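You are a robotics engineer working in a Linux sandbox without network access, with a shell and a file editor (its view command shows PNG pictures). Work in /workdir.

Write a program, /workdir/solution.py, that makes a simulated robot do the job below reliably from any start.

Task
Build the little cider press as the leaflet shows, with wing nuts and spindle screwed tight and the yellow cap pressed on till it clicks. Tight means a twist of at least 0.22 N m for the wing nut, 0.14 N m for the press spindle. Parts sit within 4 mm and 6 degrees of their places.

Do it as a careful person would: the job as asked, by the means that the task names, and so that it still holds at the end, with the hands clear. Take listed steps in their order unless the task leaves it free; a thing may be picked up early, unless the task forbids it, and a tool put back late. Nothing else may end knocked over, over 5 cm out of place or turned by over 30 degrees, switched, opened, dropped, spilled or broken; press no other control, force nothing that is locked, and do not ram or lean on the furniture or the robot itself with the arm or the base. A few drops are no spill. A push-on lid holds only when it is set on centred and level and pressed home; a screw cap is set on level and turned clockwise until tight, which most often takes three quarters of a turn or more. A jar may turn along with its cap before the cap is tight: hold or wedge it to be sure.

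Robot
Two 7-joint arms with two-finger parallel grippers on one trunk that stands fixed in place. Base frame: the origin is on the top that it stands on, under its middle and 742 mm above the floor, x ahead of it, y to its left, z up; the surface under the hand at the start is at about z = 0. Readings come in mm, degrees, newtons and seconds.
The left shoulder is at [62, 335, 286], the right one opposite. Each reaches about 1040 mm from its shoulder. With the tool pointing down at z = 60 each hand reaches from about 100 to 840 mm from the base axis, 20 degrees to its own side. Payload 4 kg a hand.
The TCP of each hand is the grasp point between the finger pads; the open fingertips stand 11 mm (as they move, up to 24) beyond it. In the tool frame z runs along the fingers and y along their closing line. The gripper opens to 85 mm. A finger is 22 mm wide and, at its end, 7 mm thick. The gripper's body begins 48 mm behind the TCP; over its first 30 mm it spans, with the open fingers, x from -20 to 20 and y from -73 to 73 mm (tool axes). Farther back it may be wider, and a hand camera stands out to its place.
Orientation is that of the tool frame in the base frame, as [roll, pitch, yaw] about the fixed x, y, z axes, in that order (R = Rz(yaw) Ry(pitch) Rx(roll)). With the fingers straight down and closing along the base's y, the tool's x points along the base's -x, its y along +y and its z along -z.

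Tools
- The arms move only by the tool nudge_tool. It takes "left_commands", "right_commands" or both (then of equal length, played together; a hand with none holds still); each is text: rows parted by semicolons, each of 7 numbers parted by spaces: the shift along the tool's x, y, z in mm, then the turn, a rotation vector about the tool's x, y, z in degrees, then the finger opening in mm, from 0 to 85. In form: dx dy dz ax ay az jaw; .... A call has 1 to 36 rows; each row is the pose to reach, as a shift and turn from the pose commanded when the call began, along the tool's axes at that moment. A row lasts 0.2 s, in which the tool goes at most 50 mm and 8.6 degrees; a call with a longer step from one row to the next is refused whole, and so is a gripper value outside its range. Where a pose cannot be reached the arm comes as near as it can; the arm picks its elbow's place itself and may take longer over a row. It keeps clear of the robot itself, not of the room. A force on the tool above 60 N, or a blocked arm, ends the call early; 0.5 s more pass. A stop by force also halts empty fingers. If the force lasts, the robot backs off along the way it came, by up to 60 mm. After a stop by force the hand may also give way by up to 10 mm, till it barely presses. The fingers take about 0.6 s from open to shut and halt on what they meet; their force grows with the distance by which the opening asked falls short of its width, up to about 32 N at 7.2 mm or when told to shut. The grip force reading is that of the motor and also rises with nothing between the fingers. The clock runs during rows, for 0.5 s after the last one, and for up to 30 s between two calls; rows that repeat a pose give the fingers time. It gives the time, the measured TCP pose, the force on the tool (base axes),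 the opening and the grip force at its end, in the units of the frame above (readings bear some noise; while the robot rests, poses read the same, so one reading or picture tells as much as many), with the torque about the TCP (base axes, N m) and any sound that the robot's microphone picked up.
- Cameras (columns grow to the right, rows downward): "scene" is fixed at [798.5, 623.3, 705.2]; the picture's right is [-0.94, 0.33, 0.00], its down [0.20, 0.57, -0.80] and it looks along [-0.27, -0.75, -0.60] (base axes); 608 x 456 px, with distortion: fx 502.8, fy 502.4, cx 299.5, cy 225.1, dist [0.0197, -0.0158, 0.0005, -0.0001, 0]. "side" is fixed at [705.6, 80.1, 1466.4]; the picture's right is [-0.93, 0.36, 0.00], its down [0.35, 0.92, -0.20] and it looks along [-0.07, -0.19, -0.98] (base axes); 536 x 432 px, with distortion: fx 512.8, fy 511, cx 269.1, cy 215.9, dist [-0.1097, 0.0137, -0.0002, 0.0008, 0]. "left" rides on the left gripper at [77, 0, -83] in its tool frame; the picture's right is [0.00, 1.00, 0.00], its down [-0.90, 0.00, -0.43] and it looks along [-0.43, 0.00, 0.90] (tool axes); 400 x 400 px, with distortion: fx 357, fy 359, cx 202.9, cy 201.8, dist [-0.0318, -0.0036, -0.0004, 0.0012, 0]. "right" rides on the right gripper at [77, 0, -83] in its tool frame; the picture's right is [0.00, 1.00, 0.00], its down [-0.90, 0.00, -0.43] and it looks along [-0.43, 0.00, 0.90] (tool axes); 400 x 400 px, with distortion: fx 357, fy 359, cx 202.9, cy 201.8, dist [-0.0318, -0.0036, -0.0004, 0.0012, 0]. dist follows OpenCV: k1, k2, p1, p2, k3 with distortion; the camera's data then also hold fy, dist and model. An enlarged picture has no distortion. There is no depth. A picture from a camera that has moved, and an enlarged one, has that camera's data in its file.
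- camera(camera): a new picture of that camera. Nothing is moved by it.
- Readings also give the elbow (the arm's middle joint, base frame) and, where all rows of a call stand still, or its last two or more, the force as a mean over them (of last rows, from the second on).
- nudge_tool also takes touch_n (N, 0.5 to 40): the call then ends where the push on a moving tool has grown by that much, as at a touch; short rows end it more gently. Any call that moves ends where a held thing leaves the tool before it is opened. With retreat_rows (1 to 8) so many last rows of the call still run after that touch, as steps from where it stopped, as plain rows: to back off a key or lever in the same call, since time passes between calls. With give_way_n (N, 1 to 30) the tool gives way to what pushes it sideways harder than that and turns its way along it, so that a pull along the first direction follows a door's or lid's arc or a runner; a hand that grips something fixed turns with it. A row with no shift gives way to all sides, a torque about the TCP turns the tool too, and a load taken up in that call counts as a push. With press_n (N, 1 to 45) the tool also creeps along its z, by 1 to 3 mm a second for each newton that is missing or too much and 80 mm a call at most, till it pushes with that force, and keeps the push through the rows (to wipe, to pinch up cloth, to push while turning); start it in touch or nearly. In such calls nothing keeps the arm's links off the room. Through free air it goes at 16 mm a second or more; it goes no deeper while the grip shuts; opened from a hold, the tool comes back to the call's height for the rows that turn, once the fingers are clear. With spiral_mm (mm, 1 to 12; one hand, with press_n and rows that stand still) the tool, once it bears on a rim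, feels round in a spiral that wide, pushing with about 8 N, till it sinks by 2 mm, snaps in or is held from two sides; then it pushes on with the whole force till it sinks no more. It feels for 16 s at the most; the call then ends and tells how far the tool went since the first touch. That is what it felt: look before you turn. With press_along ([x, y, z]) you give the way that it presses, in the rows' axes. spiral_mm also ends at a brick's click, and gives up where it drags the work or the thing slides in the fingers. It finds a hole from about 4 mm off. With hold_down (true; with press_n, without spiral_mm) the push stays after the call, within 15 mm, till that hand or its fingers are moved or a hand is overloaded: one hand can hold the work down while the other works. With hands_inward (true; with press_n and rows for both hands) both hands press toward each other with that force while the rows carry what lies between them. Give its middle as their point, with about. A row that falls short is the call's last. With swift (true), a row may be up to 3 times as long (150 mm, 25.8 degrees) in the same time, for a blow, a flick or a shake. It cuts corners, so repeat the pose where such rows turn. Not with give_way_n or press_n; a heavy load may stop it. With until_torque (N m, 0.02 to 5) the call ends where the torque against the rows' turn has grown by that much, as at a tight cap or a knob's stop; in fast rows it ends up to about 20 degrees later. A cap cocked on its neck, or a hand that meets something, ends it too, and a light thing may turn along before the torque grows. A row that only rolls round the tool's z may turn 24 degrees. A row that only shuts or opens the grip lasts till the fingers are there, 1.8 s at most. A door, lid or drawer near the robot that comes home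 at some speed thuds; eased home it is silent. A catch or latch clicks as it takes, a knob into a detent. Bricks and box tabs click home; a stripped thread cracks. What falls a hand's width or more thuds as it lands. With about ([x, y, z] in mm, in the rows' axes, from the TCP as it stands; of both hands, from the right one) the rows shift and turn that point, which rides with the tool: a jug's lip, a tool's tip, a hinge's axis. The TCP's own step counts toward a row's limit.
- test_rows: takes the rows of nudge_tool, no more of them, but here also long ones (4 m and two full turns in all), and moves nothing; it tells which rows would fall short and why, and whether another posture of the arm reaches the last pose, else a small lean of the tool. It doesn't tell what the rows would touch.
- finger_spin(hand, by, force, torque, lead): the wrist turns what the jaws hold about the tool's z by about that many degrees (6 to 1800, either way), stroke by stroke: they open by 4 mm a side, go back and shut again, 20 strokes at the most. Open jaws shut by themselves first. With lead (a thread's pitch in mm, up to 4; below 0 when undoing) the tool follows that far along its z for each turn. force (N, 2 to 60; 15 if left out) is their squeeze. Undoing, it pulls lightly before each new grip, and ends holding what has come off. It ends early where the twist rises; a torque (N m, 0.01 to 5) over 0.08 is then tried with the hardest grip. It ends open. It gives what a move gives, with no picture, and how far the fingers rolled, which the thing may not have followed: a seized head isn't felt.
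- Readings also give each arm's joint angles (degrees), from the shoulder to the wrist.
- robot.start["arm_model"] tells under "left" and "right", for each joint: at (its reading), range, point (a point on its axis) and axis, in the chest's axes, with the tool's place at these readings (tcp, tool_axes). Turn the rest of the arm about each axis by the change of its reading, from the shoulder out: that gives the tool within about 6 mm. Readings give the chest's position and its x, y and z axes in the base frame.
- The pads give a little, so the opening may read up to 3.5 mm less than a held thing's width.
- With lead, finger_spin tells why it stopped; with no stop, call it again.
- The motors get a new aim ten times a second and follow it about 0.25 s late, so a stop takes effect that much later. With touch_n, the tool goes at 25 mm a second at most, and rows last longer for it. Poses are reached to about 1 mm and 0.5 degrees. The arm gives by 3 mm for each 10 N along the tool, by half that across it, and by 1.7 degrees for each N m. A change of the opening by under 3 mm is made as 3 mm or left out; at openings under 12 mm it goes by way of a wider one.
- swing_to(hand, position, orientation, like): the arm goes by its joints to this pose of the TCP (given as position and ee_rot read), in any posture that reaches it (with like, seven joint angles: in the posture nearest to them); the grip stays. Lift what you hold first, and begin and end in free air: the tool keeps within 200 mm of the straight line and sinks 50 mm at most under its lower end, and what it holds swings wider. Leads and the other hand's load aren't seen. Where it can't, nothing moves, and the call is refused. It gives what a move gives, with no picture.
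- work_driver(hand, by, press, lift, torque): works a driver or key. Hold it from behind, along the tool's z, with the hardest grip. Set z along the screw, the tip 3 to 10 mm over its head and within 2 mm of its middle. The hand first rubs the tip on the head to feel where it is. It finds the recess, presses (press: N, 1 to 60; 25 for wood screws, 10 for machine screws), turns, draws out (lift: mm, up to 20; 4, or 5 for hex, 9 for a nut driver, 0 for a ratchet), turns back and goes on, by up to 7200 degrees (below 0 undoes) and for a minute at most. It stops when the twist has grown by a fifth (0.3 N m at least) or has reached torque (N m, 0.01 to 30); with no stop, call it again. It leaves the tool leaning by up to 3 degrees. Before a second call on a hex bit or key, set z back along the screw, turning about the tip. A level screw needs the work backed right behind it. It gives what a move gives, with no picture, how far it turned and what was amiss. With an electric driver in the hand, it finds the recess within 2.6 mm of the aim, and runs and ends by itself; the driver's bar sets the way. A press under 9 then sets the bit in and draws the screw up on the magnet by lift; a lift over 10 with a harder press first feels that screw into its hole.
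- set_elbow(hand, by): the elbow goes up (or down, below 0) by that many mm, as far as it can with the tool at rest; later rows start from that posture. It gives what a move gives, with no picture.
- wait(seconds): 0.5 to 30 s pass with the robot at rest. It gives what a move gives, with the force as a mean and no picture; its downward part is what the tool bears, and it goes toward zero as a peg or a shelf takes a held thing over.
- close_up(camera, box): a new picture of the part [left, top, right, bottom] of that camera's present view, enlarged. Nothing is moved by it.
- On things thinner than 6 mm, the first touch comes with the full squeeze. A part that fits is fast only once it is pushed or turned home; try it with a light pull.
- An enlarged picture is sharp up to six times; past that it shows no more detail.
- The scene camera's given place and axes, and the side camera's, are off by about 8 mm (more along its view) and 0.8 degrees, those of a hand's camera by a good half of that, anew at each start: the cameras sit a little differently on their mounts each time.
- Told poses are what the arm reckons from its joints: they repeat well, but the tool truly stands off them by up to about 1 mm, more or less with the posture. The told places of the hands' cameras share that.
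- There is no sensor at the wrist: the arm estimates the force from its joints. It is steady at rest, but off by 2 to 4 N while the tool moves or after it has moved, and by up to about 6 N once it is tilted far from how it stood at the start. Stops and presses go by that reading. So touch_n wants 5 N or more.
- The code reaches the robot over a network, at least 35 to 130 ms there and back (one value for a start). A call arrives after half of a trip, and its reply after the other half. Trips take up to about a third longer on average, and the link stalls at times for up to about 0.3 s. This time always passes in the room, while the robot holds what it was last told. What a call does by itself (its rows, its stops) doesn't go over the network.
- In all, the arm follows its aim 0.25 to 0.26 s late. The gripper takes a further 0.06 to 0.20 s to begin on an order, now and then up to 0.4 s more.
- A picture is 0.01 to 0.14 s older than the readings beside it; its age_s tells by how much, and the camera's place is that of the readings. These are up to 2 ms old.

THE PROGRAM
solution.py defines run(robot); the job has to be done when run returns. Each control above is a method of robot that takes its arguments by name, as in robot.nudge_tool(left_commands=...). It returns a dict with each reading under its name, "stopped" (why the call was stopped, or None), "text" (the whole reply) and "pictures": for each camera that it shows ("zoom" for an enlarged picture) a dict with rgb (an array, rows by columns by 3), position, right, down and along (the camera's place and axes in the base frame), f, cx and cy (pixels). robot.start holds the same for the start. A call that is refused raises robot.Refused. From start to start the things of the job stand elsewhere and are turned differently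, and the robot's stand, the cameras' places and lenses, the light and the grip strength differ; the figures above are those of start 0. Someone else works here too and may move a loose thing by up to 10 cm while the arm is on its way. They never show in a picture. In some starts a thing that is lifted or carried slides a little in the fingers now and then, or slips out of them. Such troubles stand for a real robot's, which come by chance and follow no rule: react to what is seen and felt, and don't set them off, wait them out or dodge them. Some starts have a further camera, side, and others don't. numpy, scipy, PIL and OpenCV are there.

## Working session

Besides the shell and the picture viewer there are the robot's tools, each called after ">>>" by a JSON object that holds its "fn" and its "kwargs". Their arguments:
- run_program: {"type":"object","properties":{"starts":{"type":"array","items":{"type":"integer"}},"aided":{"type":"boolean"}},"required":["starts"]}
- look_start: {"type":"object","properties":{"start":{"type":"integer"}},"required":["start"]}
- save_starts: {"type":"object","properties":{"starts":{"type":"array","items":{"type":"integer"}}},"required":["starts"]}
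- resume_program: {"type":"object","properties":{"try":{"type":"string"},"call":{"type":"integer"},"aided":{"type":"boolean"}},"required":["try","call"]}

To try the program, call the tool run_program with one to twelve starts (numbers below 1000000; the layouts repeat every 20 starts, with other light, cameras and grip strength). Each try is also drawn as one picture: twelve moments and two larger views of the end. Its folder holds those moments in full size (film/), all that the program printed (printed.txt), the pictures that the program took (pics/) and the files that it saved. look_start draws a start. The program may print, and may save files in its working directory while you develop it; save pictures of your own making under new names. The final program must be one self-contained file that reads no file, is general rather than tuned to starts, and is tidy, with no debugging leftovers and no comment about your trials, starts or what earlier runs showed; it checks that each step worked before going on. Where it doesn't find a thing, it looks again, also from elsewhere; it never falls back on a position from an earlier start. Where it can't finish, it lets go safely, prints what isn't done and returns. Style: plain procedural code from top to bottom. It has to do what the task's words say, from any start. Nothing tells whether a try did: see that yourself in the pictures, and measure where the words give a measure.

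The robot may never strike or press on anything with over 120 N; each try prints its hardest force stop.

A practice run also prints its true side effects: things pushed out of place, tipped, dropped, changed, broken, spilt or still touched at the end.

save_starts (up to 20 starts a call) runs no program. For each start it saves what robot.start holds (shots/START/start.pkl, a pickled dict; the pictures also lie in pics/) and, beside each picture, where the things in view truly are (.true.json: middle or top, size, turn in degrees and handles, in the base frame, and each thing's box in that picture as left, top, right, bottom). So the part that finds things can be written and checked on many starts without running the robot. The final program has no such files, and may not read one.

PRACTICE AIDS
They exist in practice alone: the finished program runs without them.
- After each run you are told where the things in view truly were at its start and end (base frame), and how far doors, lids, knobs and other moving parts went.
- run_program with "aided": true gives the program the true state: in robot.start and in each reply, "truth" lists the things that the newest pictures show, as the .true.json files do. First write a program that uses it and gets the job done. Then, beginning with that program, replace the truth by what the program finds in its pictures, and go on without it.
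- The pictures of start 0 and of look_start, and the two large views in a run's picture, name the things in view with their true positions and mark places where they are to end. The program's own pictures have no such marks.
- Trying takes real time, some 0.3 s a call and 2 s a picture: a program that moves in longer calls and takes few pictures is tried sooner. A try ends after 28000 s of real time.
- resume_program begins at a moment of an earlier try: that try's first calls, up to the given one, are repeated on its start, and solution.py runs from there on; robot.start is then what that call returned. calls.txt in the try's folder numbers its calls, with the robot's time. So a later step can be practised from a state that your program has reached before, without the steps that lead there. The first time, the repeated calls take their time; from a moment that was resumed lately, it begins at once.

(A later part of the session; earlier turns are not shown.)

```bash
cd /workdir && ls && wc -l src/*
```

```text
dev
old
pics
runs
shots
solution.py
src
start0
  129 src/10_head.py
  213 src/20_shapes.py
  211 src/30_vision.py
  270 src/40_motion.py
  209 src/50_find.py
  288 src/60_handle.py
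  174 src/70_steps.py
 1494 total
```

```bash
cd /workdir && cat src/10_head.py src/20_shapes.py
```

```text
"""Builds the little cider press in the leaflet's order.

Poses are 4 x 4 matrices in the base frame, in mm. Parts are found by matching the edges of their
shapes in the hand cameras' pictures; those cameras are first calibrated on the press's own floor.
The press's frame has x through the posts and y pointing away from the robot.
"""
import contextlib
import functools
import itertools

import cv2
import numpy as np
from scipy.optimize import least_squares
from scipy.spatial import ConvexHull
from scipy.spatial.distance import cdist
from scipy.spatial.transform import Rotation

inv = np.linalg.inv
norm = np.linalg.norm

HANDS = ("left", "right")
SHOULDER = {"left": np.array([62.0, 335.0, 286.0]), "right": np.array([62.0, -335.0, 286.0])}
PARK = {"left": (440.0, 490.0, 335.0), "right": (440.0, -490.0, 335.0)}
UPPER_ARM, FOREARM, HAND_LENGTH, REACH, STEEPEST_LEAN = 421.0, 314.0, 310.0, 722.0, 57.0
BARRED = 1000

# Heights above the table, and radii about the press's axis.
BOARD, FLOOR, SHOULDERS, BEAM_TOP, POST_TOP, LEAFLET_TOP = 12.0, 58.0, 170.0, 190.0, 204.0, 285.0
STAVE_RADIUS, POST_RADIUS, HOOP_RADIUS = 60.0, 108.0, 65.0

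# The parts in the leaflet's order: how many there are, the height of the underside when it is home, how far
# above that the part first meets the press (mouth), and how far down it must be before it is let go (rest).
PARTS = {name: dict(zip(("count", "home", "mouth", "rest"), values)) for name, values in {
    "stave": (10, 38, 20, 16),
    "hoop": (1, 123.3, 20, 15),
    "plate": (1, FLOOR, 89, 4),
    "block": (1, 72, 44, 4),
    "beam": (1, SHOULDERS, 34, 4),
    "nut": (2, BEAM_TOP, 14, 11.5),
    "spindle": (1, 134.5, 55.5, 14),
    "handle": (1, 206, 24, 4),
    "cap": (1, 220.2, 10, 6),
}.items()}

# Where the fingers can pinch a part, the best way first: the yaw across the pinch, the width, the opening to come
# with, the fingertips' height, and the faces that the pads meet (half their length, 0 if round; bottom; top).
PINCHES = {name: [dict(zip(("yaw", "width", "opening", "hold", "length", "low", "high"), way)) for way in ways] for name, ways in {
    "stave": [(90, 30, 46, 93, 6, 0, 105), (0, 12, 28, 93, 15, 0, 105)],
    "hoop": [(0, 15, 40, 11, 8, 0, 23)],
    "plate": [(0, 16, 44, 36, 0, 12, 54)],
    "block": [(0, 40, 64, 34, 34, 0, 53), (90, 68, 84, 34, 20, 0, 53)],
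    "beam": [(0, 34, 60, 3, 128, 0, 20)],
    "nut": [(0, 20, 44, 2.5, 1, 0, 11), (90, 43, 60, 9, 1.5, 10, 22)],
    "spindle": [(0, 32, 58, 59.5, 0, 55.5, 71.5)],
    "handle": [(0, 24, 50, 2.5, 16, 0, 14)],
    "cap": [(0, 22, 48, 2, 0, 0, 13)],
}.items()}
REVERSIBLE = ("stave", "beam", "handle")

# For screwing: the thread's lead, the opening between strokes, the twist in N m that ends the fast strokes,
# and when it is tight, as counts of last readings with their mean.
THREADS = {"nut": (1.5, 62, 0.35, ((1, 0.65), (2, 0.45))), "spindle": (1.75, 46, 0.28, ((1, 0.85), (6, 0.24), (12, 0.19)))}

state = {}


class Trouble(Exception):
    """A step did not work."""


# ---------------------------------------------------------------- poses

def pose(x=0.0, y=0.0, z=0.0, yaw=0.0, pitch=0.0, roll=0.0):
    angles = np.radians([yaw, pitch, roll])
    (cy, cp, cr), (sy, sp, sr) = np.cos(angles), np.sin(angles)
    return np.array([[cy * cp, cy * sp * sr - sy * cr, cy * sp * cr + sy * sr, x],
                     [sy * cp, sy * sp * sr + cy * cr, sy * sp * cr - cy * sr, y],
                     [-sp, cp * sr, cp * cr, z],
                     [0, 0, 0, 1]])


def twist(six):
    """The pose given by a shift and a rotation vector in degrees."""
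    matrix = np.eye(4)
    matrix[:3, :3] = cv2.Rodrigues(np.radians(six[3:]))[0]
    matrix[:3, 3] = six[:3]
    return matrix


def six_of(matrix):
    return np.r_[matrix[:3, 3], Rotation.from_matrix(matrix[:3, :3]).as_rotvec(degrees=True)]


def angle_between(a, b):
    return np.degrees(np.arccos(np.clip(a @ b / (norm(a) * norm(b) + 1e-9), -1, 1)))


def yaw_of(matrix):
    return np.degrees(np.arctan2(-matrix[0, 1], matrix[1, 1]))


def tilt_of(matrix):
    return np.degrees(np.arccos(np.clip(matrix[2, 2], -1, 1)))


def wrapped(angle, period=360.0):
    return (angle + period / 2) % period - period / 2


def moved(matrix, points):
    return points @ matrix[:3, :3].T + matrix[:3, 3]


def raised(matrix, height):
    return pose(z=height) @ matrix


def gap(a, b):
    """The level distance between two poses."""
    return norm(a[:2, 3] - b[:2, 3])


def downward(x, y, z, yaw):
    """A tool pose with the fingers straight down and the camera on the side that yaw points to."""
    return pose(x, y, z, yaw, roll=180)


def heading(tool):
    return wrapped(yaw_of(tool) + 180)
# ---------------------------------------------------------------- shapes
# A shape has convex solids, and marks: edges drawn on faces that look up. Its origin is the middle
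# of its underside. An edge point is a row of its place, its direction and its two faces' normals.
# A list of things holds pairs of shape and pose.

def line(a, b, spacing=3.0):
    a, b = np.array(a, float), np.array(b, float)
    count = max(1, round(norm(b - a) / spacing))
    return np.array([[*a + (b - a) * (k + 0.5) / count, *(b - a) / norm(b - a), 0, 0, 1, 0, 0, 0] for k in range(count)])


def outline(corners, spacing=3.0):
    return np.vstack([line(a, b, spacing) for a, b in zip(corners, np.roll(corners, -1, axis=0))])


def circle(radius, z, x=0.0, sides=None, start=0.0):
    sides = sides or int(np.clip(2 * radius, 24, 72))
    angles = np.radians(start + 360 * np.arange(sides) / sides)
    radius = radius * (1 + 3.3 / sides ** 2) if sides > 12 else radius
    return np.c_[x + radius * np.cos(angles), radius * np.sin(angles), np.full(sides, z)]


def oblong(length, width, z, x=0.0, y=0.0):
    return np.array([[x + a * length / 2, y + b * width / 2, z] for a, b in ((1, 1), (-1, 1), (-1, -1), (1, -1))])


def solid(corners, spacing=3.0):
    corners = np.array(corners, float)
    hull = ConvexHull(corners)
    rows = []
    for face, neighbours in enumerate(hull.neighbors):
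        for k, other in enumerate(neighbours):
            first, second = hull.equations[[face, other], :3]
            if other > face and first @ second < 0.99999:
                a, b = corners[np.delete(hull.simplices[face], k)]
                rows += [[*row[:6], *first, *second] for row in line(a, b, spacing)]
    return {"planes": np.unique(hull.equations.round(5), axis=0), "edges": np.array(rows), "corners": corners}


def box(length, width, low, high, x=0.0, y=0.0, spacing=3.0):
    return solid(np.r_[oblong(length, width, low, x, y), oblong(length, width, high, x, y)], spacing)


def turned(*profile, x=0.0, spacing=3.0, sides=None):
    """A round solid from pairs of radius and height."""
    sides = sides or int(np.clip(2 * profile[0][0], 24, 72))
    return solid(np.vstack([circle(radius, z, x, sides) for radius, z in profile]), spacing)


def shape(solids, marks=(), period=0):
    """period is the turn after which it looks the same, 0 for a round thing."""
    edges = np.vstack([*marks] + [part["edges"] for part in solids])
    points = np.vstack([edges[:, :3]] + [part["corners"] for part in solids])
    middle = (points.min(axis=0) + points.max(axis=0)) / 2
    points = points[np.unique(np.floor(points / 2.5), axis=0, return_index=True)[1]]
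    return {"solids": solids, "edges": edges, "points": points, "period": period,
            "height": 2 * middle[2], "middle": middle, "radius": norm(points - middle, axis=1).max()}


def wing(side):
    return solid([[side * x, y, z] for x, z in ((9, 1), (20, 8), (22, 22), (16, 22), (9, 11)) for y in (-1.7, 1.7)], 2)


def decagon(apothem):
    return outline(circle(apothem / np.cos(np.pi / 10), FLOOR - 0.3, sides=10, start=18), 8)


STRIPES = [outline(oblong(80, 2.45, FLOOR, y=15 * k), 8) for k in range(-2, 3)]
SHAPES = {
    "stripes": shape([], STRIPES, 180),
    "sockets": shape([], STRIPES + [decagon(53.5), decagon(70), outline(circle(88.5, 51), 8)], 180),
    "base": shape([box(268, 196, BOARD, 27, spacing=8), turned((88, 27), (88, 51), spacing=12, sides=24),
                   turned((72, 51), (72, FLOOR), spacing=12, sides=20)]
                  + [turned(*profile, x=x, spacing=6, sides=12) for x in (-POST_RADIUS, POST_RADIUS)
                     for profile in (((8, 27), (8, SHOULDERS)), ((5, SHOULDERS), (5, POST_TOP)))]),
    "table": shape([box(3000, 3000, -50, 0, spacing=3000), box(860, 320, -50, BOARD, y=50, spacing=3000)]),
    "leaflet's space": shape([solid(np.r_[oblong(640, 300, 0, y=-280), oblong(640, 215, 285, y=-322)], 40)],
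                             [line((-320, -130 - 0.3 * z, z), (320, -130 - 0.3 * z, z), 30) for z in range(45, 286, 60)]
                             + [line((-320, y, 285), (320, y, 285), 40) for y in range(-415, -215, 40)]),
    "stave": shape([solid(np.vstack([oblong(30, width, z) for width, z in ((8, 0), (12, 2), (12, 103), (8, 105))]), 4)],
                   period=180),
    "stave's stand": shape([box(44, 46, 0, 15, spacing=8)]),
    "hoop": shape([turned((75, 0), (71.5, 23), spacing=6)], [outline(circle(57.8, 23), 6)]),
    "hoop's wall": shape([solid(moved(pose(yaw=yaw), np.r_[oblong(14, 34, 0, 65), oblong(14, 34, 23, 65)]), 9)
                          for yaw in range(0, 360, 30)]),
    "plate": shape([turned((52, 0), (52, 12), spacing=5), turned((8, 12), (8, 54), (5, 58))]),
    "block": shape([box(68, 40, 0, 53.5, spacing=5), turned((15, 53.5), (15, 55.5))], period=180),
    "beam": shape([box(256, 34, 0, 20, spacing=6)],
                  [outline(circle(r, 20, x)) for r, x in ((5.35, -POST_RADIUS), (6.75, 0), (5.35, POST_RADIUS))], 180),
    "nut": shape([turned((10, 0), (10, 11)), wing(1), wing(-1)], [outline(circle(5.3, 11))], 180),
    "spindle": shape([turned((6, 0), (6, 55.5)), turned((15.9, 55.5), (15.9, 71.5)), box(11.8, 11.8, 71.5, 85.7, spacing=2),
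                      turned((4, 85.7), (4, 94.2), (2.8, 95.4))], period=90),
    "spindle's stand": shape([turned((18, 0), (18, 40), spacing=8)]),
    "handle": shape([box(32, 24, 0, 14, spacing=2.5), box(59, 13, 1, 12, 45.5, spacing=6), box(59, 13, 1, 12, -45.5, spacing=6)],
                    [outline(oblong(13.4, 13.4, 14), 2.5)], 180),
    "cap": shape([turned((11, 0), (11, 13), (6.3, 16.3), (3, 17))]),
}


def body_of(name):
    """The shape that a part has as an obstacle."""
    return SHAPES.get(name + "'s wall", SHAPES[name])


def middle_of(name, place):
    return moved(place, SHAPES[name]["middle"])


def upended(name, place):
    return place @ pose(z=SHAPES[name]["height"], roll=180)


def lowest(name, place):
    return moved(place, SHAPES[name]["points"])[:, 2].min()


def fingertips(width):
    """How far the fingertips stand beyond the TCP at this opening."""
    return -32.6 + np.sqrt(57.0 ** 2 - (width / 2 - 5.6) ** 2)


def finger_shape(width):
    """What the fingers and their links may hide from the camera, in the tool frame."""
    tip, solids = fingertips(width), []
    for side in (-1, 1):
        solids.append(box(24, 10, tip - 40, tip + 1, y=side * (width / 2 + 4.2), spacing=99))
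        solids.append(solid(np.r_[oblong(28, 16, tip - 20, y=side * (width / 2 + 8)),
                                  oblong(44, 80, tip - 50, y=side * (width / 2 + 38)),
                                  oblong(44, 80, tip - 90, y=side * (width / 2 + 38))], 99))
    return shape(solids)


@functools.cache
def hand_shape(width, opening):
    """The room that the hand, its camera and the wrist take while the fingers go from a width to an opening."""
    tip, travel_each = fingertips(width), (opening - width) / 2 - 2
    middle, knuckle = width / 2 + 2 + travel_each / 2, max(30, opening / 2 + 12)
    solids = [solid(np.r_[oblong(40, 2 * knuckle + 40, -48), oblong(40, 146, -78)], 9),
              box(168, 90, -200, -75, 16, spacing=15), turned((52, -370), (52, -200), spacing=25, sides=12)]
    for side in (-1, 1):
        solids.append(box(22, 7.5 + travel_each, tip - 20, tip, y=side * (middle + 3.75), spacing=4))
        solids.append(solid(np.r_[oblong(22, 14 + travel_each, tip - 20, y=side * (middle + 7)),
                                  oblong(40, 40, -48, y=side * knuckle)], 9))
    return shape(solids)


def lowest_of_hand(tool, width=12):
    return moved(tool, hand_shape(width, 85)["points"])[:, 2].min()


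def distance_from(thing, points):
    """About the least distance of points in its own frame from a thing; below 0 if one lies inside."""
    points = points[norm(points - thing["middle"], axis=1) < thing["radius"] + 15]
    return min((points @ part["planes"][:, :3].T + part["planes"][:, 3]).max(axis=1).min(initial=15) for part in thing["solids"])


def clearance(thing, place, things):
    """About the least distance between a thing and others, up to 15 mm."""
    least = 15.0
    for other, at in things:
        relative = inv(at) @ place
        if norm(moved(relative, thing["middle"]) - other["middle"]) < thing["radius"] + other["radius"] + 15:
            least = min(least, distance_from(other, moved(relative, thing["points"])),
                        distance_from(thing, moved(inv(relative), other["points"])))
    return least


def hidden(points, eye, things):
    """Which points the things hide from the eye."""
    result = np.zeros(len(points), bool)
    rays = (points - eye) / norm(points - eye, axis=1, keepdims=True)
    for thing, place in things:
        centre = moved(place, thing["middle"]) - eye
        near = ~result & (centre @ centre - (rays @ centre) ** 2 < thing["radius"] ** 2)
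        local, source = moved(inv(place), points[near]), moved(inv(place), eye)
        for part in thing["solids"] if near.any() else ():
            normals, offsets = part["planes"][:, :3], part["planes"][:, 3] + 0.3
            start, end = local @ normals.T + offsets, normals @ source + offsets
            cross = start / (start - end + 1e-9)
            enter = np.where(start > 0, np.where(end > 0, 2, cross), 0).max(axis=1)
            leave = np.where((end > 0) & (start <= 0), cross, 1).min(axis=1)
            result[near] |= enter < leave
    return result


def is_sharp(edges):
    return np.sum(edges[:, 6:9] * edges[:, 9:], axis=1) < 0.9


def visible_edges(thing, place, view, others=()):
    """The edge points of a thing, in its own frame, that show in the view."""
    edges = thing["edges"]
    to_eye = moved(inv(place), view["pose"][:3, 3]) - edges[:, :3]
    first, second = (np.sum(edges[:, k:k + 3] * to_eye, axis=1) > 0 for k in (6, 9))
    edges = edges[(first != second) | (first & is_sharp(edges))]
    points = moved(place, edges[:, :3])
    shown = in_picture(view, project(view, points))
    edges, points = edges[shown], points[shown]
    return edges[~hidden(points, view["pose"][:3, 3], [(thing, place), *view["fingers"], *others])]


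def top_edges(thing, place):
    """Two sets of the edge points that show from above, running across each other, with their directions' angles."""
    edges, up = thing["edges"], place[2, :3]
    first, second = edges[:, 6:9] @ up, edges[:, 9:] @ up
    shown = np.where(is_sharp(edges), np.maximum(first, second) > 0.5, (first > 0) != (second > 0))
    edges = edges[shown & (np.abs(edges[:, 3:6] @ up) < 0.8)]
    edges = edges[~hidden(edges[:, :3] + 0.5 * up, 1e5 * up, [(thing, np.eye(4))])]
    along = edges[:, 3:6] @ place[:2, :3].T
    angles = np.arctan2(along[:, 1], along[:, 0])
    lengthwise = np.cos(2 * angles - np.angle(np.exp(2j * angles).sum())) > 0
    rows = np.c_[moved(place, edges[:, :3]), np.degrees(angles)]
    return [group[np.linspace(0, len(group) - 1, min(len(group), 32)).astype(int)] for group in (rows[lengthwise], rows[~lengthwise])]
```

```bash
cd /workdir && cat src/30_vision.py
```

```text
# ---------------------------------------------------------------- pictures

def project(view, points):
    local = (points - view["pose"][:3, 3]) @ view["pose"][:3, :3]
    return view["f"] * local[..., :2] / np.maximum(local[..., 2:], 1) + view["centre"]


def in_picture(view, pixels):
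    return np.all((pixels > 3) & (pixels < np.array(view["image"].shape[1::-1]) - 4), axis=-1)


def sample(image, pixels):
    pixels = pixels.astype(np.float32)
    return cv2.remap(image, pixels[..., 0], pixels[..., 1], cv2.INTER_LINEAR, borderMode=cv2.BORDER_REPLICATE)


def make_view(picture):
    camera = np.eye(4)
    camera[:3, :3] = Rotation.from_matrix(np.array([picture["right"], picture["down"], picture["along"]]).T).as_matrix()
    camera[:3, 3] = picture["position"]
    image = 60 * np.log(cv2.GaussianBlur(picture["rgb"].astype(np.float32), (0, 0), 0.8) + 40)
    return {"pose": camera, "f": picture["f"], "centre": np.array([picture["cx"], picture["cy"]]),
            "rgb": picture["rgb"], "image": image, "fingers": [], "slant": 1.1}


def edge_field(image, blur):
    """Two channels per pixel, the cosine and sine of twice the edge's normal angle; 0 where there is no edge."""
    gx, gy = (cv2.Sobel(image, -1, dx, 1 - dx, scale=0.125) for dx in (1, 0))
    energy = np.sum(gx * gx + gy * gy, axis=2)
    field = np.dstack([np.sum(gx * gx - gy * gy, axis=2), np.sum(2 * gx * gy, axis=2)])
    nearby = cv2.GaussianBlur(energy, (0, 0), 2.5)
    return cv2.GaussianBlur(field / (0.5 * energy + 0.5 * nearby + 3.0)[..., None], (0, 0), blur)


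def picture_edges(view, place, edges):
    """Pixels and unit normals of edge points; place may be a stack of poses."""
    turn = np.swapaxes(place[..., :3, :3], -1, -2)
    points = edges[:, :3] @ turn + place[..., None, :3, 3]
    pixels = project(view, points)
    along = project(view, points + 0.1 * edges[:, 3:6] @ turn) - pixels
    return pixels, along[..., ::-1] * [-1, 1] / (norm(along, axis=-1, keepdims=True) + 1e-9)


def agreement(view, places, edges, blur=0.8):
    """How well edges lie on the picture's edges at each of the places: near 1 if they do, near 0 if not."""
    if len(edges) == 0:
        return np.zeros((len(places), 1))
    if ("field", blur) not in view:
        view["field", blur] = edge_field(view["image"], blur)
    pixels, normals = picture_edges(view, places, edges)
    field, nx, ny = sample(view["field", blur], pixels), normals[..., 0], normals[..., 1]
    return (field[..., 0] * (nx * nx - ny * ny) + field[..., 1] * 2 * nx * ny) * in_picture(view, pixels)


def match_quality(views, thing, place, others=()):
    """How well the views show a thing at a place, weighted to the direction in which they show it worst."""
    merit, weight = 0.0, 1e-6
    for view in views:
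        edges = visible_edges(thing, place, view, others)
        values, normals = agreement(view, place[None], edges)[0], picture_edges(view, place, edges)[1]
        if len(edges):
            shares = (normals @ circle(1, 0, sides=12)[:6, :2].T) ** 2
            merit += 0.4 * values.sum() + 0.6 * len(edges) * np.min(values @ shares / (shares.sum(axis=0) + 1))
        weight += max(len(edges), 0.4 * len(visible_edges(thing, place, view)) if others else 0)
    return merit / max(weight, 25)


def mottling(views, thing, place, others):
    """How much the colour varies inside a thing's outline."""
    points = moved(place, thing["middle"] + np.vstack([(thing["points"] - thing["middle"]) * share for share in (0.2, 0.6)]))
    spreads = []
    for view in views:
        pixels = project(view, points)
        pixels = pixels[in_picture(view, pixels) & ~hidden(points, view["pose"][:3, 3], view["fingers"] + others)]
        if len(pixels) > 10:
            colours = sample(view["image"], pixels[None])[0]
            spreads.append(norm(colours - np.median(colours, axis=0), axis=1).mean())
    return np.median(spreads or [0])


def edge_matches(view, thing, place, reach, others=()):
    """For each visible edge point, the nearest strong picture edge within reach mm."""
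    edges = visible_edges(thing, place, view, others)
    if len(edges) == 0:
        return np.zeros((0, 3)), np.zeros((0, 2)), np.zeros((0, 2)), np.zeros(0)
    pixels, normals = picture_edges(view, place, edges)
    scale = view["f"] / norm(moved(place, edges[:, :3]) - view["pose"][:3, 3], axis=1)
    span = max(2.0, reach * scale.mean())
    steps = np.arange(-np.ceil(span) - 1, np.ceil(span) + 1.01, 0.5)
    grid = pixels[:, None] + normals[:, None] * steps[:, None]
    profile = np.mean([sample(view["image"], grid + k * (normals[:, ::-1] * [1, -1])[:, None]) for k in range(-2, 3)], axis=0)
    slope = norm(profile[:, 2:] - profile[:, :-2], axis=2)
    before, here, after, steps = slope[:, :-2], slope[:, 1:-1], slope[:, 2:], steps[2:-2]
    merit = np.sqrt(here) * (here >= np.maximum(before, after)) * np.exp(-(steps / span) ** 2)
    best = np.arange(len(edges)), merit.argmax(axis=1)
    offset = steps[best[1]] + 0.25 * (after[best] - before[best]) / (2 * here[best] - before[best] - after[best] + 1e-6)
    good = (merit[best] > 0) & (here[best] > 1.0)
    weight = np.minimum(here[best] / 4, 1) / scale
    return edges[good, :3], (pixels + normals * offset[:, None])[good], normals[good], weight[good]


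def misfit(view, place, matches):
    """About the distances in mm between edge points and the picture edges matched to them."""
    points, pixels, normals, weight = matches
    return np.sum((project(view, moved(place, points)) - pixels) * normals, axis=1) * weight


def fit(views, thing, place, freedom, reaches=(2.5, 1.5, 1.0, 0.7), others=(), pivot=None):
    """Refines a pose. freedom is how far it may be off along and about the axes of the pivot, a pose that by default
    is level and at the thing's middle. A solid thing may also look a little larger or smaller than its shape."""
    pivot = pose(*moved(place, thing["middle"])) if pivot is None else pivot
    rest, change = inv(pivot) @ place, np.zeros(7)

    def placed(values, swell=0.012 * bool(thing["solids"])):
        size = np.diag([1 + swell * values[6]] * 3 + [1])
        size[:3, 3] = -swell * values[6] * thing["middle"]
        return pivot @ twist(values[:6] * freedom) @ rest @ size

    for reach in reaches:
        matches = [edge_matches(view, thing, placed(change), reach, others) for view in views]
        for _ in range(4):
            errors = np.array([np.concatenate([misfit(view, trial, found) for view, found in zip(views, matches)])
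                               for trial in map(placed, change + np.r_[np.zeros((1, 7)), 0.001 * np.eye(7)])])
            slopes = (errors[1:] - errors[0]) / 0.001
            weights = 1 / (1 + (errors[0] / (0.25 * reach)) ** 2) / 0.6 ** 2
            change -= np.linalg.solve(slopes * weights @ slopes.T + np.eye(7), slopes * weights @ errors[0] + change)
    return placed(change, 0), match_quality(views, thing, placed(change), others)


def best_fit(views, thing, starts, freedom, **options):
    return max((fit(views, thing, start, freedom, **options) for start in starts), key=lambda found: found[1])


def hidden_cells(grid, eye, things):
    coarse = grid[1::3, 1::3]
    behind = hidden(coarse.reshape(-1, 3), eye, things).reshape(coarse.shape[:2])
    return cv2.resize(behind.astype(np.uint8), grid.shape[1::-1], interpolation=cv2.INTER_NEAREST_EXACT) > 0


def level_field(views, grid, others):
    """How clearly the views show an edge at each point of a level grid, for 12 directions; up to about 200."""
    total, count = np.zeros(grid.shape[:2] + (2,), np.float32), np.full(grid.shape[:2], 0.4, np.float32)
    for view in views:
        pixels, eye = project(view, grid), view["pose"][:3, 3]
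        shown = in_picture(view, pixels) & (norm(grid[..., :2] - eye[:2], axis=2) < view["slant"] * (eye[2] - grid[..., 2]))
        if shown.any():
            cell = norm(grid[0, 1] - grid[0, 0]) * view["f"] / norm(grid[shown].mean(axis=0) - eye)
            shown &= ~hidden_cells(grid, eye, view["fingers"])
            image = cv2.GaussianBlur(view["image"], (0, 0), 0.4 * cell) if cell > 1.5 else view["image"]
            total += edge_field(sample(image, pixels), 0.7) * (shown & ~hidden_cells(grid, eye, others))[..., None]
            count += shown
    return np.moveaxis(total @ circle(-200, 0, sides=12)[:, :2].T.astype(np.float32), 2, 0) / count


def sweep(views, thing, turns, area, spans, step, rise=0.0, most=1, others=()):
    """The poses at which a thing's outlines from above show best. turns lists pairs of a pose about the area's
    origin and yaws to add to it; each is tried within the spans along the area's x and y, and up to rise higher."""
    layer = step * (2 if rise else 1)
    outlines = [top_edges(thing, base) for base, _ in turns]
    points = np.vstack([group for groups in outlines for group in groups])
    margin, low = int(norm(points[:, :2], axis=1).max() / step) + 2, points[:, 2].min()
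    levels, rows, columns = int(rise / layer) + 1, 2 * int(spans[1] / step) + 1, 2 * int(spans[0] / step) + 1
    xs, ys = (step * (np.arange(cells + 2 * margin) - cells // 2 - margin) for cells in (columns, rows))
    needed = np.unique(np.unique(np.round((points[:, 2] - low) / layer)).astype(int)[:, None] + np.arange(levels))
    volume = np.zeros((needed[-1] + 1, 12, len(ys), len(xs)), np.int16)
    for k in needed:
        volume[k] = level_field(views, moved(area, np.dstack(np.broadcast_arrays(xs[None], ys[:, None], low + k * layer))), others)
    best, choice, tried = np.full((levels, rows, columns), -999, np.float32), np.zeros((levels, rows, columns), int), []
    for (base, yaws), groups in zip(turns, outlines):
        for yaw in yaws if all(map(len, groups)) else ():
            means = []
            for group in groups:
                cells = np.c_[moved(pose(yaw=yaw), group[:, :3])[:, :2] / step + margin, (group[:, 2] - low) / layer,
                              (group[:, 3] + yaw) / 15]
                total = np.zeros(best.shape, np.int16)
                for column, row, k, direction in np.round(cells).astype(int).tolist():
                    total += volume[k:k + levels, direction % 12, row:row + rows, column:column + columns]
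                means.append(total / np.float32(len(group) + 2))
            score = 3 * np.minimum(*means) + means[0] + means[1]
            choice[score > best] = len(tried)
            np.maximum(best, score, out=best)
            tried.append(pose(yaw=yaw) @ base)
    found = []
    for _ in range(most if tried else 0):
        level, row, column = np.unravel_index(best.argmax(), best.shape)
        found.append(area @ pose(xs[column + margin], ys[row + margin], level * layer) @ tried[choice[level, row, column]])
        cv2.circle(best[level], (int(column), int(row)), int(min(max(9, 0.25 * thing["radius"]), spans[0] / 3) / step), -999, -1)
    return found


def angle_step(reach, step):
    return np.clip(np.degrees(1.5 * step / reach), 1, 15)


def upright_turns(thing, z, step):
    return [(pose(z=z), np.arange(0, thing["period"] or 1, angle_step(np.abs(thing["points"][:, :2]).max(), step)))]


def any_turns(name, z, step):
    """All the ways in which a part may be turned, with its lowest point at height z."""
    thing, turns = SHAPES[name], []
    on_end = pose(pitch=90 * (name in ("beam", "handle"))) @ pose(*-thing["middle"])
    girth = np.abs(moved(on_end, thing["points"])[:, :2]).max()
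    spins = np.linspace(0, thing["period"], 2 * int(thing["period"] / angle_step(girth, step) / 3) or 1, endpoint=False)
    pitch = 90 / round(90 / max(2.5, angle_step(thing["radius"], step)))
    for tilt in np.arange(0, 90.1 if name in REVERSIBLE else 180.1, pitch):
        yaws = np.linspace(0, 360, int(360 * np.sin(np.radians(tilt)) / pitch) + 1, endpoint=False)
        for spin in spins:
            base = pose(pitch=tilt) @ pose(yaw=spin) @ on_end
            turns.append((raised(base, z - lowest(name, base)), yaws))
    return turns
```

```bash
cd /workdir && cat src/40_motion.py
```

```text
# ---------------------------------------------------------------- what is known

def note(reply):
    """Keeps the readings of a reply."""
    state["sounds"] += str(reply.get("heard", ""))
    for hand in HANDS:
        if hand + "_position" in reply:
            roll, pitch, yaw = reply[hand + "_ee_rot"]
            state[hand].update(pose=pose(*reply[hand + "_position"], yaw, pitch, roll), width=reply[hand + "_width"],
                               force=np.array(reply.get(hand + "_mean force", reply[hand + "_contact_force"])),
                               torque=np.array(reply[hand + "_ft_torque"]), joints=reply[hand + "_joint angles"])
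    return reply


def begin(robot):
    """built and shunned are in the press's frame, which each arm reckons a little differently.
    found holds the loose parts' places, and trail the point where a part that went astray was last."""
    state.clear()
    state.update(robot=robot, sounds="", built=[], shunned=[], found={name: [] for name in PARTS}, stands=[], trail=None, left={}, right={})
    note(robot.start)
    for hand in HANDS:
        arm, lens = state[hand], make_view(robot.start["pictures"][hand])
        mount = inv(arm["pose"]) @ lens["pose"]
        arm.update({"aim": arm["pose"], "jaw": 85, "load": None, "lens": lens, "mount": mount, "told mount": mount})


def standing(hand):
    """The press as far as it is built."""
    return [(body_of(name), state[hand]["press"] @ place) for name, place in state["built"]]


def fixed_things(hand):
    return standing(hand) + [(SHAPES[name], state[hand]["press"] @ place) for name, place in state["shunned"]]


def loose_parts():
    return [(body_of(name), place) for name, places in state["found"].items() for place in places]


def missing(name):
    """How many parts of a kind are at no known place."""
    in_work = [built for built, _ in state["built"]] + [state[hand]["load"] for hand in HANDS]
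    return PARTS[name]["count"] - in_work.count(name) - len(state["found"][name])


def headway():
    """How high things may stand whose places are not known."""
    if not state["built"]:
        return LEAFLET_TOP
    return BOARD + max([25] + [SHAPES[name]["height"] for name in PARTS if missing(name)])


def points_of(things):
    return np.vstack([np.zeros((0, 3))] + [moved(place, thing["points"]) for thing, place in things])


def held_pose(hand):
    return state[hand]["pose"] @ inv(state[hand]["grip"])


def check_load(hand):
    arm, name = state[hand], state[hand]["load"]
    if name and arm["width"] < 2:
        arm["load"], state["trail"] = None, middle_of(name, held_pose(hand))
        raise Trouble(f"the {name} slipped out of the fingers")


# ---------------------------------------------------------------- what the arms can do

def azimuth(hand, place):
    x, y = place[:2, 3] - SHOULDER[hand][:2]
    return np.degrees(np.arctan2(y, x))


def wrist_offset(hand, tool):
    return tool[:3, 3] - HAND_LENGTH * tool[:3, 2] - SHOULDER[hand]


def headroom(hand, tool):
    """How much higher than this pose the tool can go."""
    x, y, z = wrist_offset(hand, tool)
    return max(0.0, np.sqrt(max(0.0, REACH ** 2 - x * x - y * y)) - z)


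def wrist_angles(hand, tool):
    """About how far the last three joints are from their middles at this pose, with the elbow up."""
    x, y, z = wrist_offset(hand, tool)
    stretch = norm([x, y, z])
    bend = np.arccos(np.clip((FOREARM ** 2 + stretch ** 2 - UPPER_ARM ** 2) / (2 * FOREARM * stretch), -1, 1))
    turn = pose(yaw=np.degrees(np.arctan2(y, x)), pitch=np.degrees(np.arccos(z / stretch) + bend)).T @ tool
    return np.degrees([np.arctan2(turn[1, 2], turn[0, 2]), np.arccos(np.clip(turn[2, 2], -1, 1)), np.arctan2(turn[2, 1], turn[2, 0])])


def wrist_turn(hand, tool):
    return wrist_angles(hand, tool)[2]


def strain(hand, tool):
    """A cost that grows with the tool's lean and towards the limits of the arm, and is BARRED beyond them."""
    offset, lean = wrist_offset(hand, tool), 180 - tilt_of(tool)
    if lean > STEEPEST_LEAN or not 265 < norm(offset) < REACH or norm(offset[:2]) < 150 or offset[0] < 30:
        return BARRED
    swing, bend, turn = np.abs(wrist_angles(hand, tool))
    if swing > 120 or not 15 < bend < 110 or turn > 158:
        return BARRED
    crossing = (offset + SHOULDER[hand])[1] * (1 if hand == "right" else -1)
    return (2 * (lean > 4) + lean / 8 + max(0, norm(offset) - 660, 340 - norm(offset)) / 12
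            + (max(0, turn - 70) + max(0, swing - 50)) / 25 + max(0, turn - 135) / 2 + max(0, crossing - 150) / 20)


def nearest_hand(place):
    return min(HANDS, key=lambda hand: strain(hand, downward(*place[:2, 3], 230, azimuth(hand, place)))
               + norm(place[:2, 3] - SHOULDER[hand][:2]) / 1000)


# ---------------------------------------------------------------- moving

def send(hand, poses, jaw=None, **options):
    """Moves the tool through the poses, and keeps track of where it is commanded to be. Gives the reply."""
    arm = state[hand]
    jaw = arm["jaw"] if jaw is None else jaw
    text = "; ".join(" ".join(f"{value:.3f}" for value in [*six_of(inv(arm["aim"]) @ step), jaw]) for step in poses)
    reply = note(state["robot"].nudge_tool(**{hand + "_commands": text}, **options))
    aim, way = poses[-1], poses[-1][:3, 3] - arm["aim"][:3, 3]
    if reply["stopped"] and "touch_n" in options:
        aim = pose(*way * (way @ (arm["pose"] - aim)[:3, 3]) / (way @ way)) @ aim
    elif reply["stopped"] or np.abs(six_of(inv(aim) @ arm["pose"])[3:]).max() > 4:
        aim = arm["pose"]
    arm.update(aim=aim, jaw=jaw)
    check_load(hand)
    return reply


def between(start, end, step=45.0):
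    """Poses along the straight way, the last of them the end."""
    change = six_of(inv(start) @ end)
    count = int(max(norm(change[:3]) / step, norm(change[3:]) / 8)) + 1
    return [start @ twist(change * (k + 1) / count) for k in range(count)]


def follow(hand, poses, jaw=None):
    """Moves through free air, where the readings also tell how true the kept aim is."""
    arm = state[hand]
    while poses:
        poses = between(arm["aim"], poses[0]) + poses[1:]
        reply = send(hand, poses[:21], jaw)
        error, poses = six_of(inv(arm["aim"]) @ arm["pose"]), poses[21:]
        arm["aim"] = arm["aim"] @ twist(error * (1.0 if np.abs(error).max() > 1.5 else 0.3))
        if reply["stopped"]:
            raise Trouble(f"the {hand} hand was {reply['stopped']}")


def glide(hand, target, jaw=None, step=45.0):
    follow(hand, between(state[hand]["aim"], target, step), jaw)


def lift(hand, height):
    glide(hand, raised(state[hand]["aim"], np.clip(height, 0, headroom(hand, state[hand]["aim"]))), step=25)


def feel(hand, target, force=8):
    """Goes slowly to the target. Tells whether it got there without touching anything."""
    poses = between(state[hand]["aim"], target, 4.5)
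    return not any(send(hand, poses[first:first + 36], touch_n=force)["stopped"] for first in range(0, len(poses), 36))


def set_jaw(hand, jaw):
    send(hand, [state[hand]["aim"]] * 2, jaw)


def clear_heights(hand, way):
    """For each tool pose of a way, the height at which the hand and its load pass over what may be under them."""
    arm, body = state[hand], hand_shape(12, 85)["points"][::3]
    if arm["load"]:
        body = np.r_[body, moved(inv(arm["grip"]), SHAPES[arm["load"]]["points"][::2])]
    tops, least = points_of(fixed_things(hand) + loose_parts() + state["stands"]), headway()
    tops, heights = tops[tops[:, 2] > least], []
    for tool in way:
        points = moved(tool, body)
        under = np.where(cdist(points[:, :2], tops[:, :2]) < 32, tops[:, 2], 0).max(axis=1, initial=least)
        heights.append(tool[2, 3] + max(0.0, np.max(under + 18 - points[:, 2])))
    return np.minimum(np.maximum.accumulate(heights), np.maximum.accumulate(heights[::-1])[::-1])


def travel(hand, target, jaw=None):
    """Goes up, across above everything on the way, and down to the target."""
    arm = state[hand]
    start, joint = arm["aim"], arm["joints"][6] * (1 if hand == "right" else -1)
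    swing = wrist_turn(hand, target) - joint - wrapped(wrist_turn(hand, start) - joint) + azimuth(hand, target) - azimuth(hand, start)
    swing += wrapped(heading(target) - heading(start) - swing)
    first, last = (six_of(inv(downward(*end[:3, 3], heading(end))) @ end) for end in (start, target))
    shares = np.linspace(0, 1, int(max(gap(start, target) / 30, (abs(swing) + norm(last - first)) / 7)) + 2)
    way = [downward(*(start + share * (target - start))[:3, 3], heading(start) + share * swing) @ twist(first + share * (last - first))
           for share in shares]
    poses = [start]
    for tool, height in zip(way, clear_heights(hand, way)):
        poses += between(poses[-1], raised(tool, min(height - tool[2, 3], headroom(hand, tool))))
    follow(hand, poses[1:] + between(poses[-1], target), jaw)
    if np.abs(six_of(inv(target) @ arm["pose"])).max() > 4:
        glide(hand, target)
    if np.abs(six_of(inv(target) @ arm["pose"])).max() > 6:
        raise Trouble(f"the {hand} hand did not get to {target[:3, 3].round()}")


def is_parked(hand):
    return norm(state[hand]["pose"][:3, 3] - PARK[hand]) < 10


def park(hand):
    if not is_parked(hand):
        travel(hand, downward(*PARK[hand], azimuth(hand, pose(*PARK[hand]))), None if state[hand]["load"] else 85)


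def use(hand):
    """Gets the other hand out of the way, and unwinds this one's arm if it nears the ends of its joints."""
    arm = state[hand]
    park(HANDS[1 - HANDS.index(hand)])
    if max(abs(arm["joints"][k]) for k in (0, 2, 4)) > 115 and not arm["load"]:
        park(hand)
        lift(hand, 60)
        tool = raised(arm["aim"], 10)
        plain = [azimuth(hand, tool) * (1 if hand == "right" else -1), 15, 0, 75, 0, 90, 0]
        note(state["robot"].swing_to(hand=hand, position=tool[:3, 3].tolist(), orientation=[180, 0, heading(tool)], like=plain))
        arm["aim"] = arm["pose"]
    return hand


# ---------------------------------------------------------------- looking

def look(hand, point=None, radius=None):
    """A view from the hand's camera, enlarged to the radius about a point if one is given."""
    arm = state[hand]
    note(state["robot"].wait(seconds=0.5))
    size = arm["lens"]["rgb"].shape[0]
    corner, side = np.zeros(2), size
    if point is not None:
        view = dict(arm["lens"], pose=arm["pose"] @ arm["mount"])
        side = int(np.clip(2 * arm["lens"]["f"] * radius / norm(point - view["pose"][:3, 3]), size / 6, size))
        corner = np.clip(project(view, point) - side / 2, 0, size - side)
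    left, top = corner.astype(int).tolist()
    view = make_view(state["robot"].close_up(camera=hand, box=[left, top, left + side, top + side])["pictures"]["zoom"])
    tool = view["pose"] @ inv(arm["told mount"])
    tool[:3, 3] = arm["pose"][:3, 3]
    view.update(tool=tool, pose=tool @ arm["mount"], fingers=[(finger_shape(arm["width"]), tool)])
    return view


def viewpoint(hand, point, yaw, distance, lean=0.0):
    """The tool pose from which the camera looks at a point; a lean turns the view towards straight down."""
    tool = downward(0, 0, 0, yaw) @ pose(pitch=lean)
    camera = tool @ state[hand]["mount"]
    tool[:3, 3] = point - camera[:3, 3] - distance * camera[:3, 2]
    return tool


def look_around(hand, point, radius, count, lean=0):
    """Up to count views of what lies within the radius of a point, from sides as far apart as the arm can manage."""
    tools, views, things = [], [], fixed_things(hand) + loose_parts()
    for turn in (-115, -80, -40, 0, 40, 80, 115):
        options = (viewpoint(hand, point, azimuth(hand, pose(*point)) + turn, max(2 * radius, 230) + farther, lean + more)
                   for farther in (0, 70, 140) for more in (0, 12, -12, 24))
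        options = [tool for tool in options if strain(hand, tool) < BARRED and abs(wrist_turn(hand, tool)) < 140
                   and lowest_of_hand(tool) > headway() and clearance(hand_shape(12, 85), tool, things) > 12]
        if options:
            tools.append(min(options, key=lambda tool: hidden(point[None], (tool @ state[hand]["mount"])[:3, 3], standing(hand))[0]))
    tools.sort(key=lambda tool: wrist_turn(hand, tool) * np.sign(-wrist_turn(hand, state[hand]["aim"]) or 1))
    for k in np.unique(np.linspace(0, len(tools) - 1, count).round().astype(int)) if tools else ():
        travel(hand, tools[k], 85)
        views.append(look(hand, point, radius))
    return views
```

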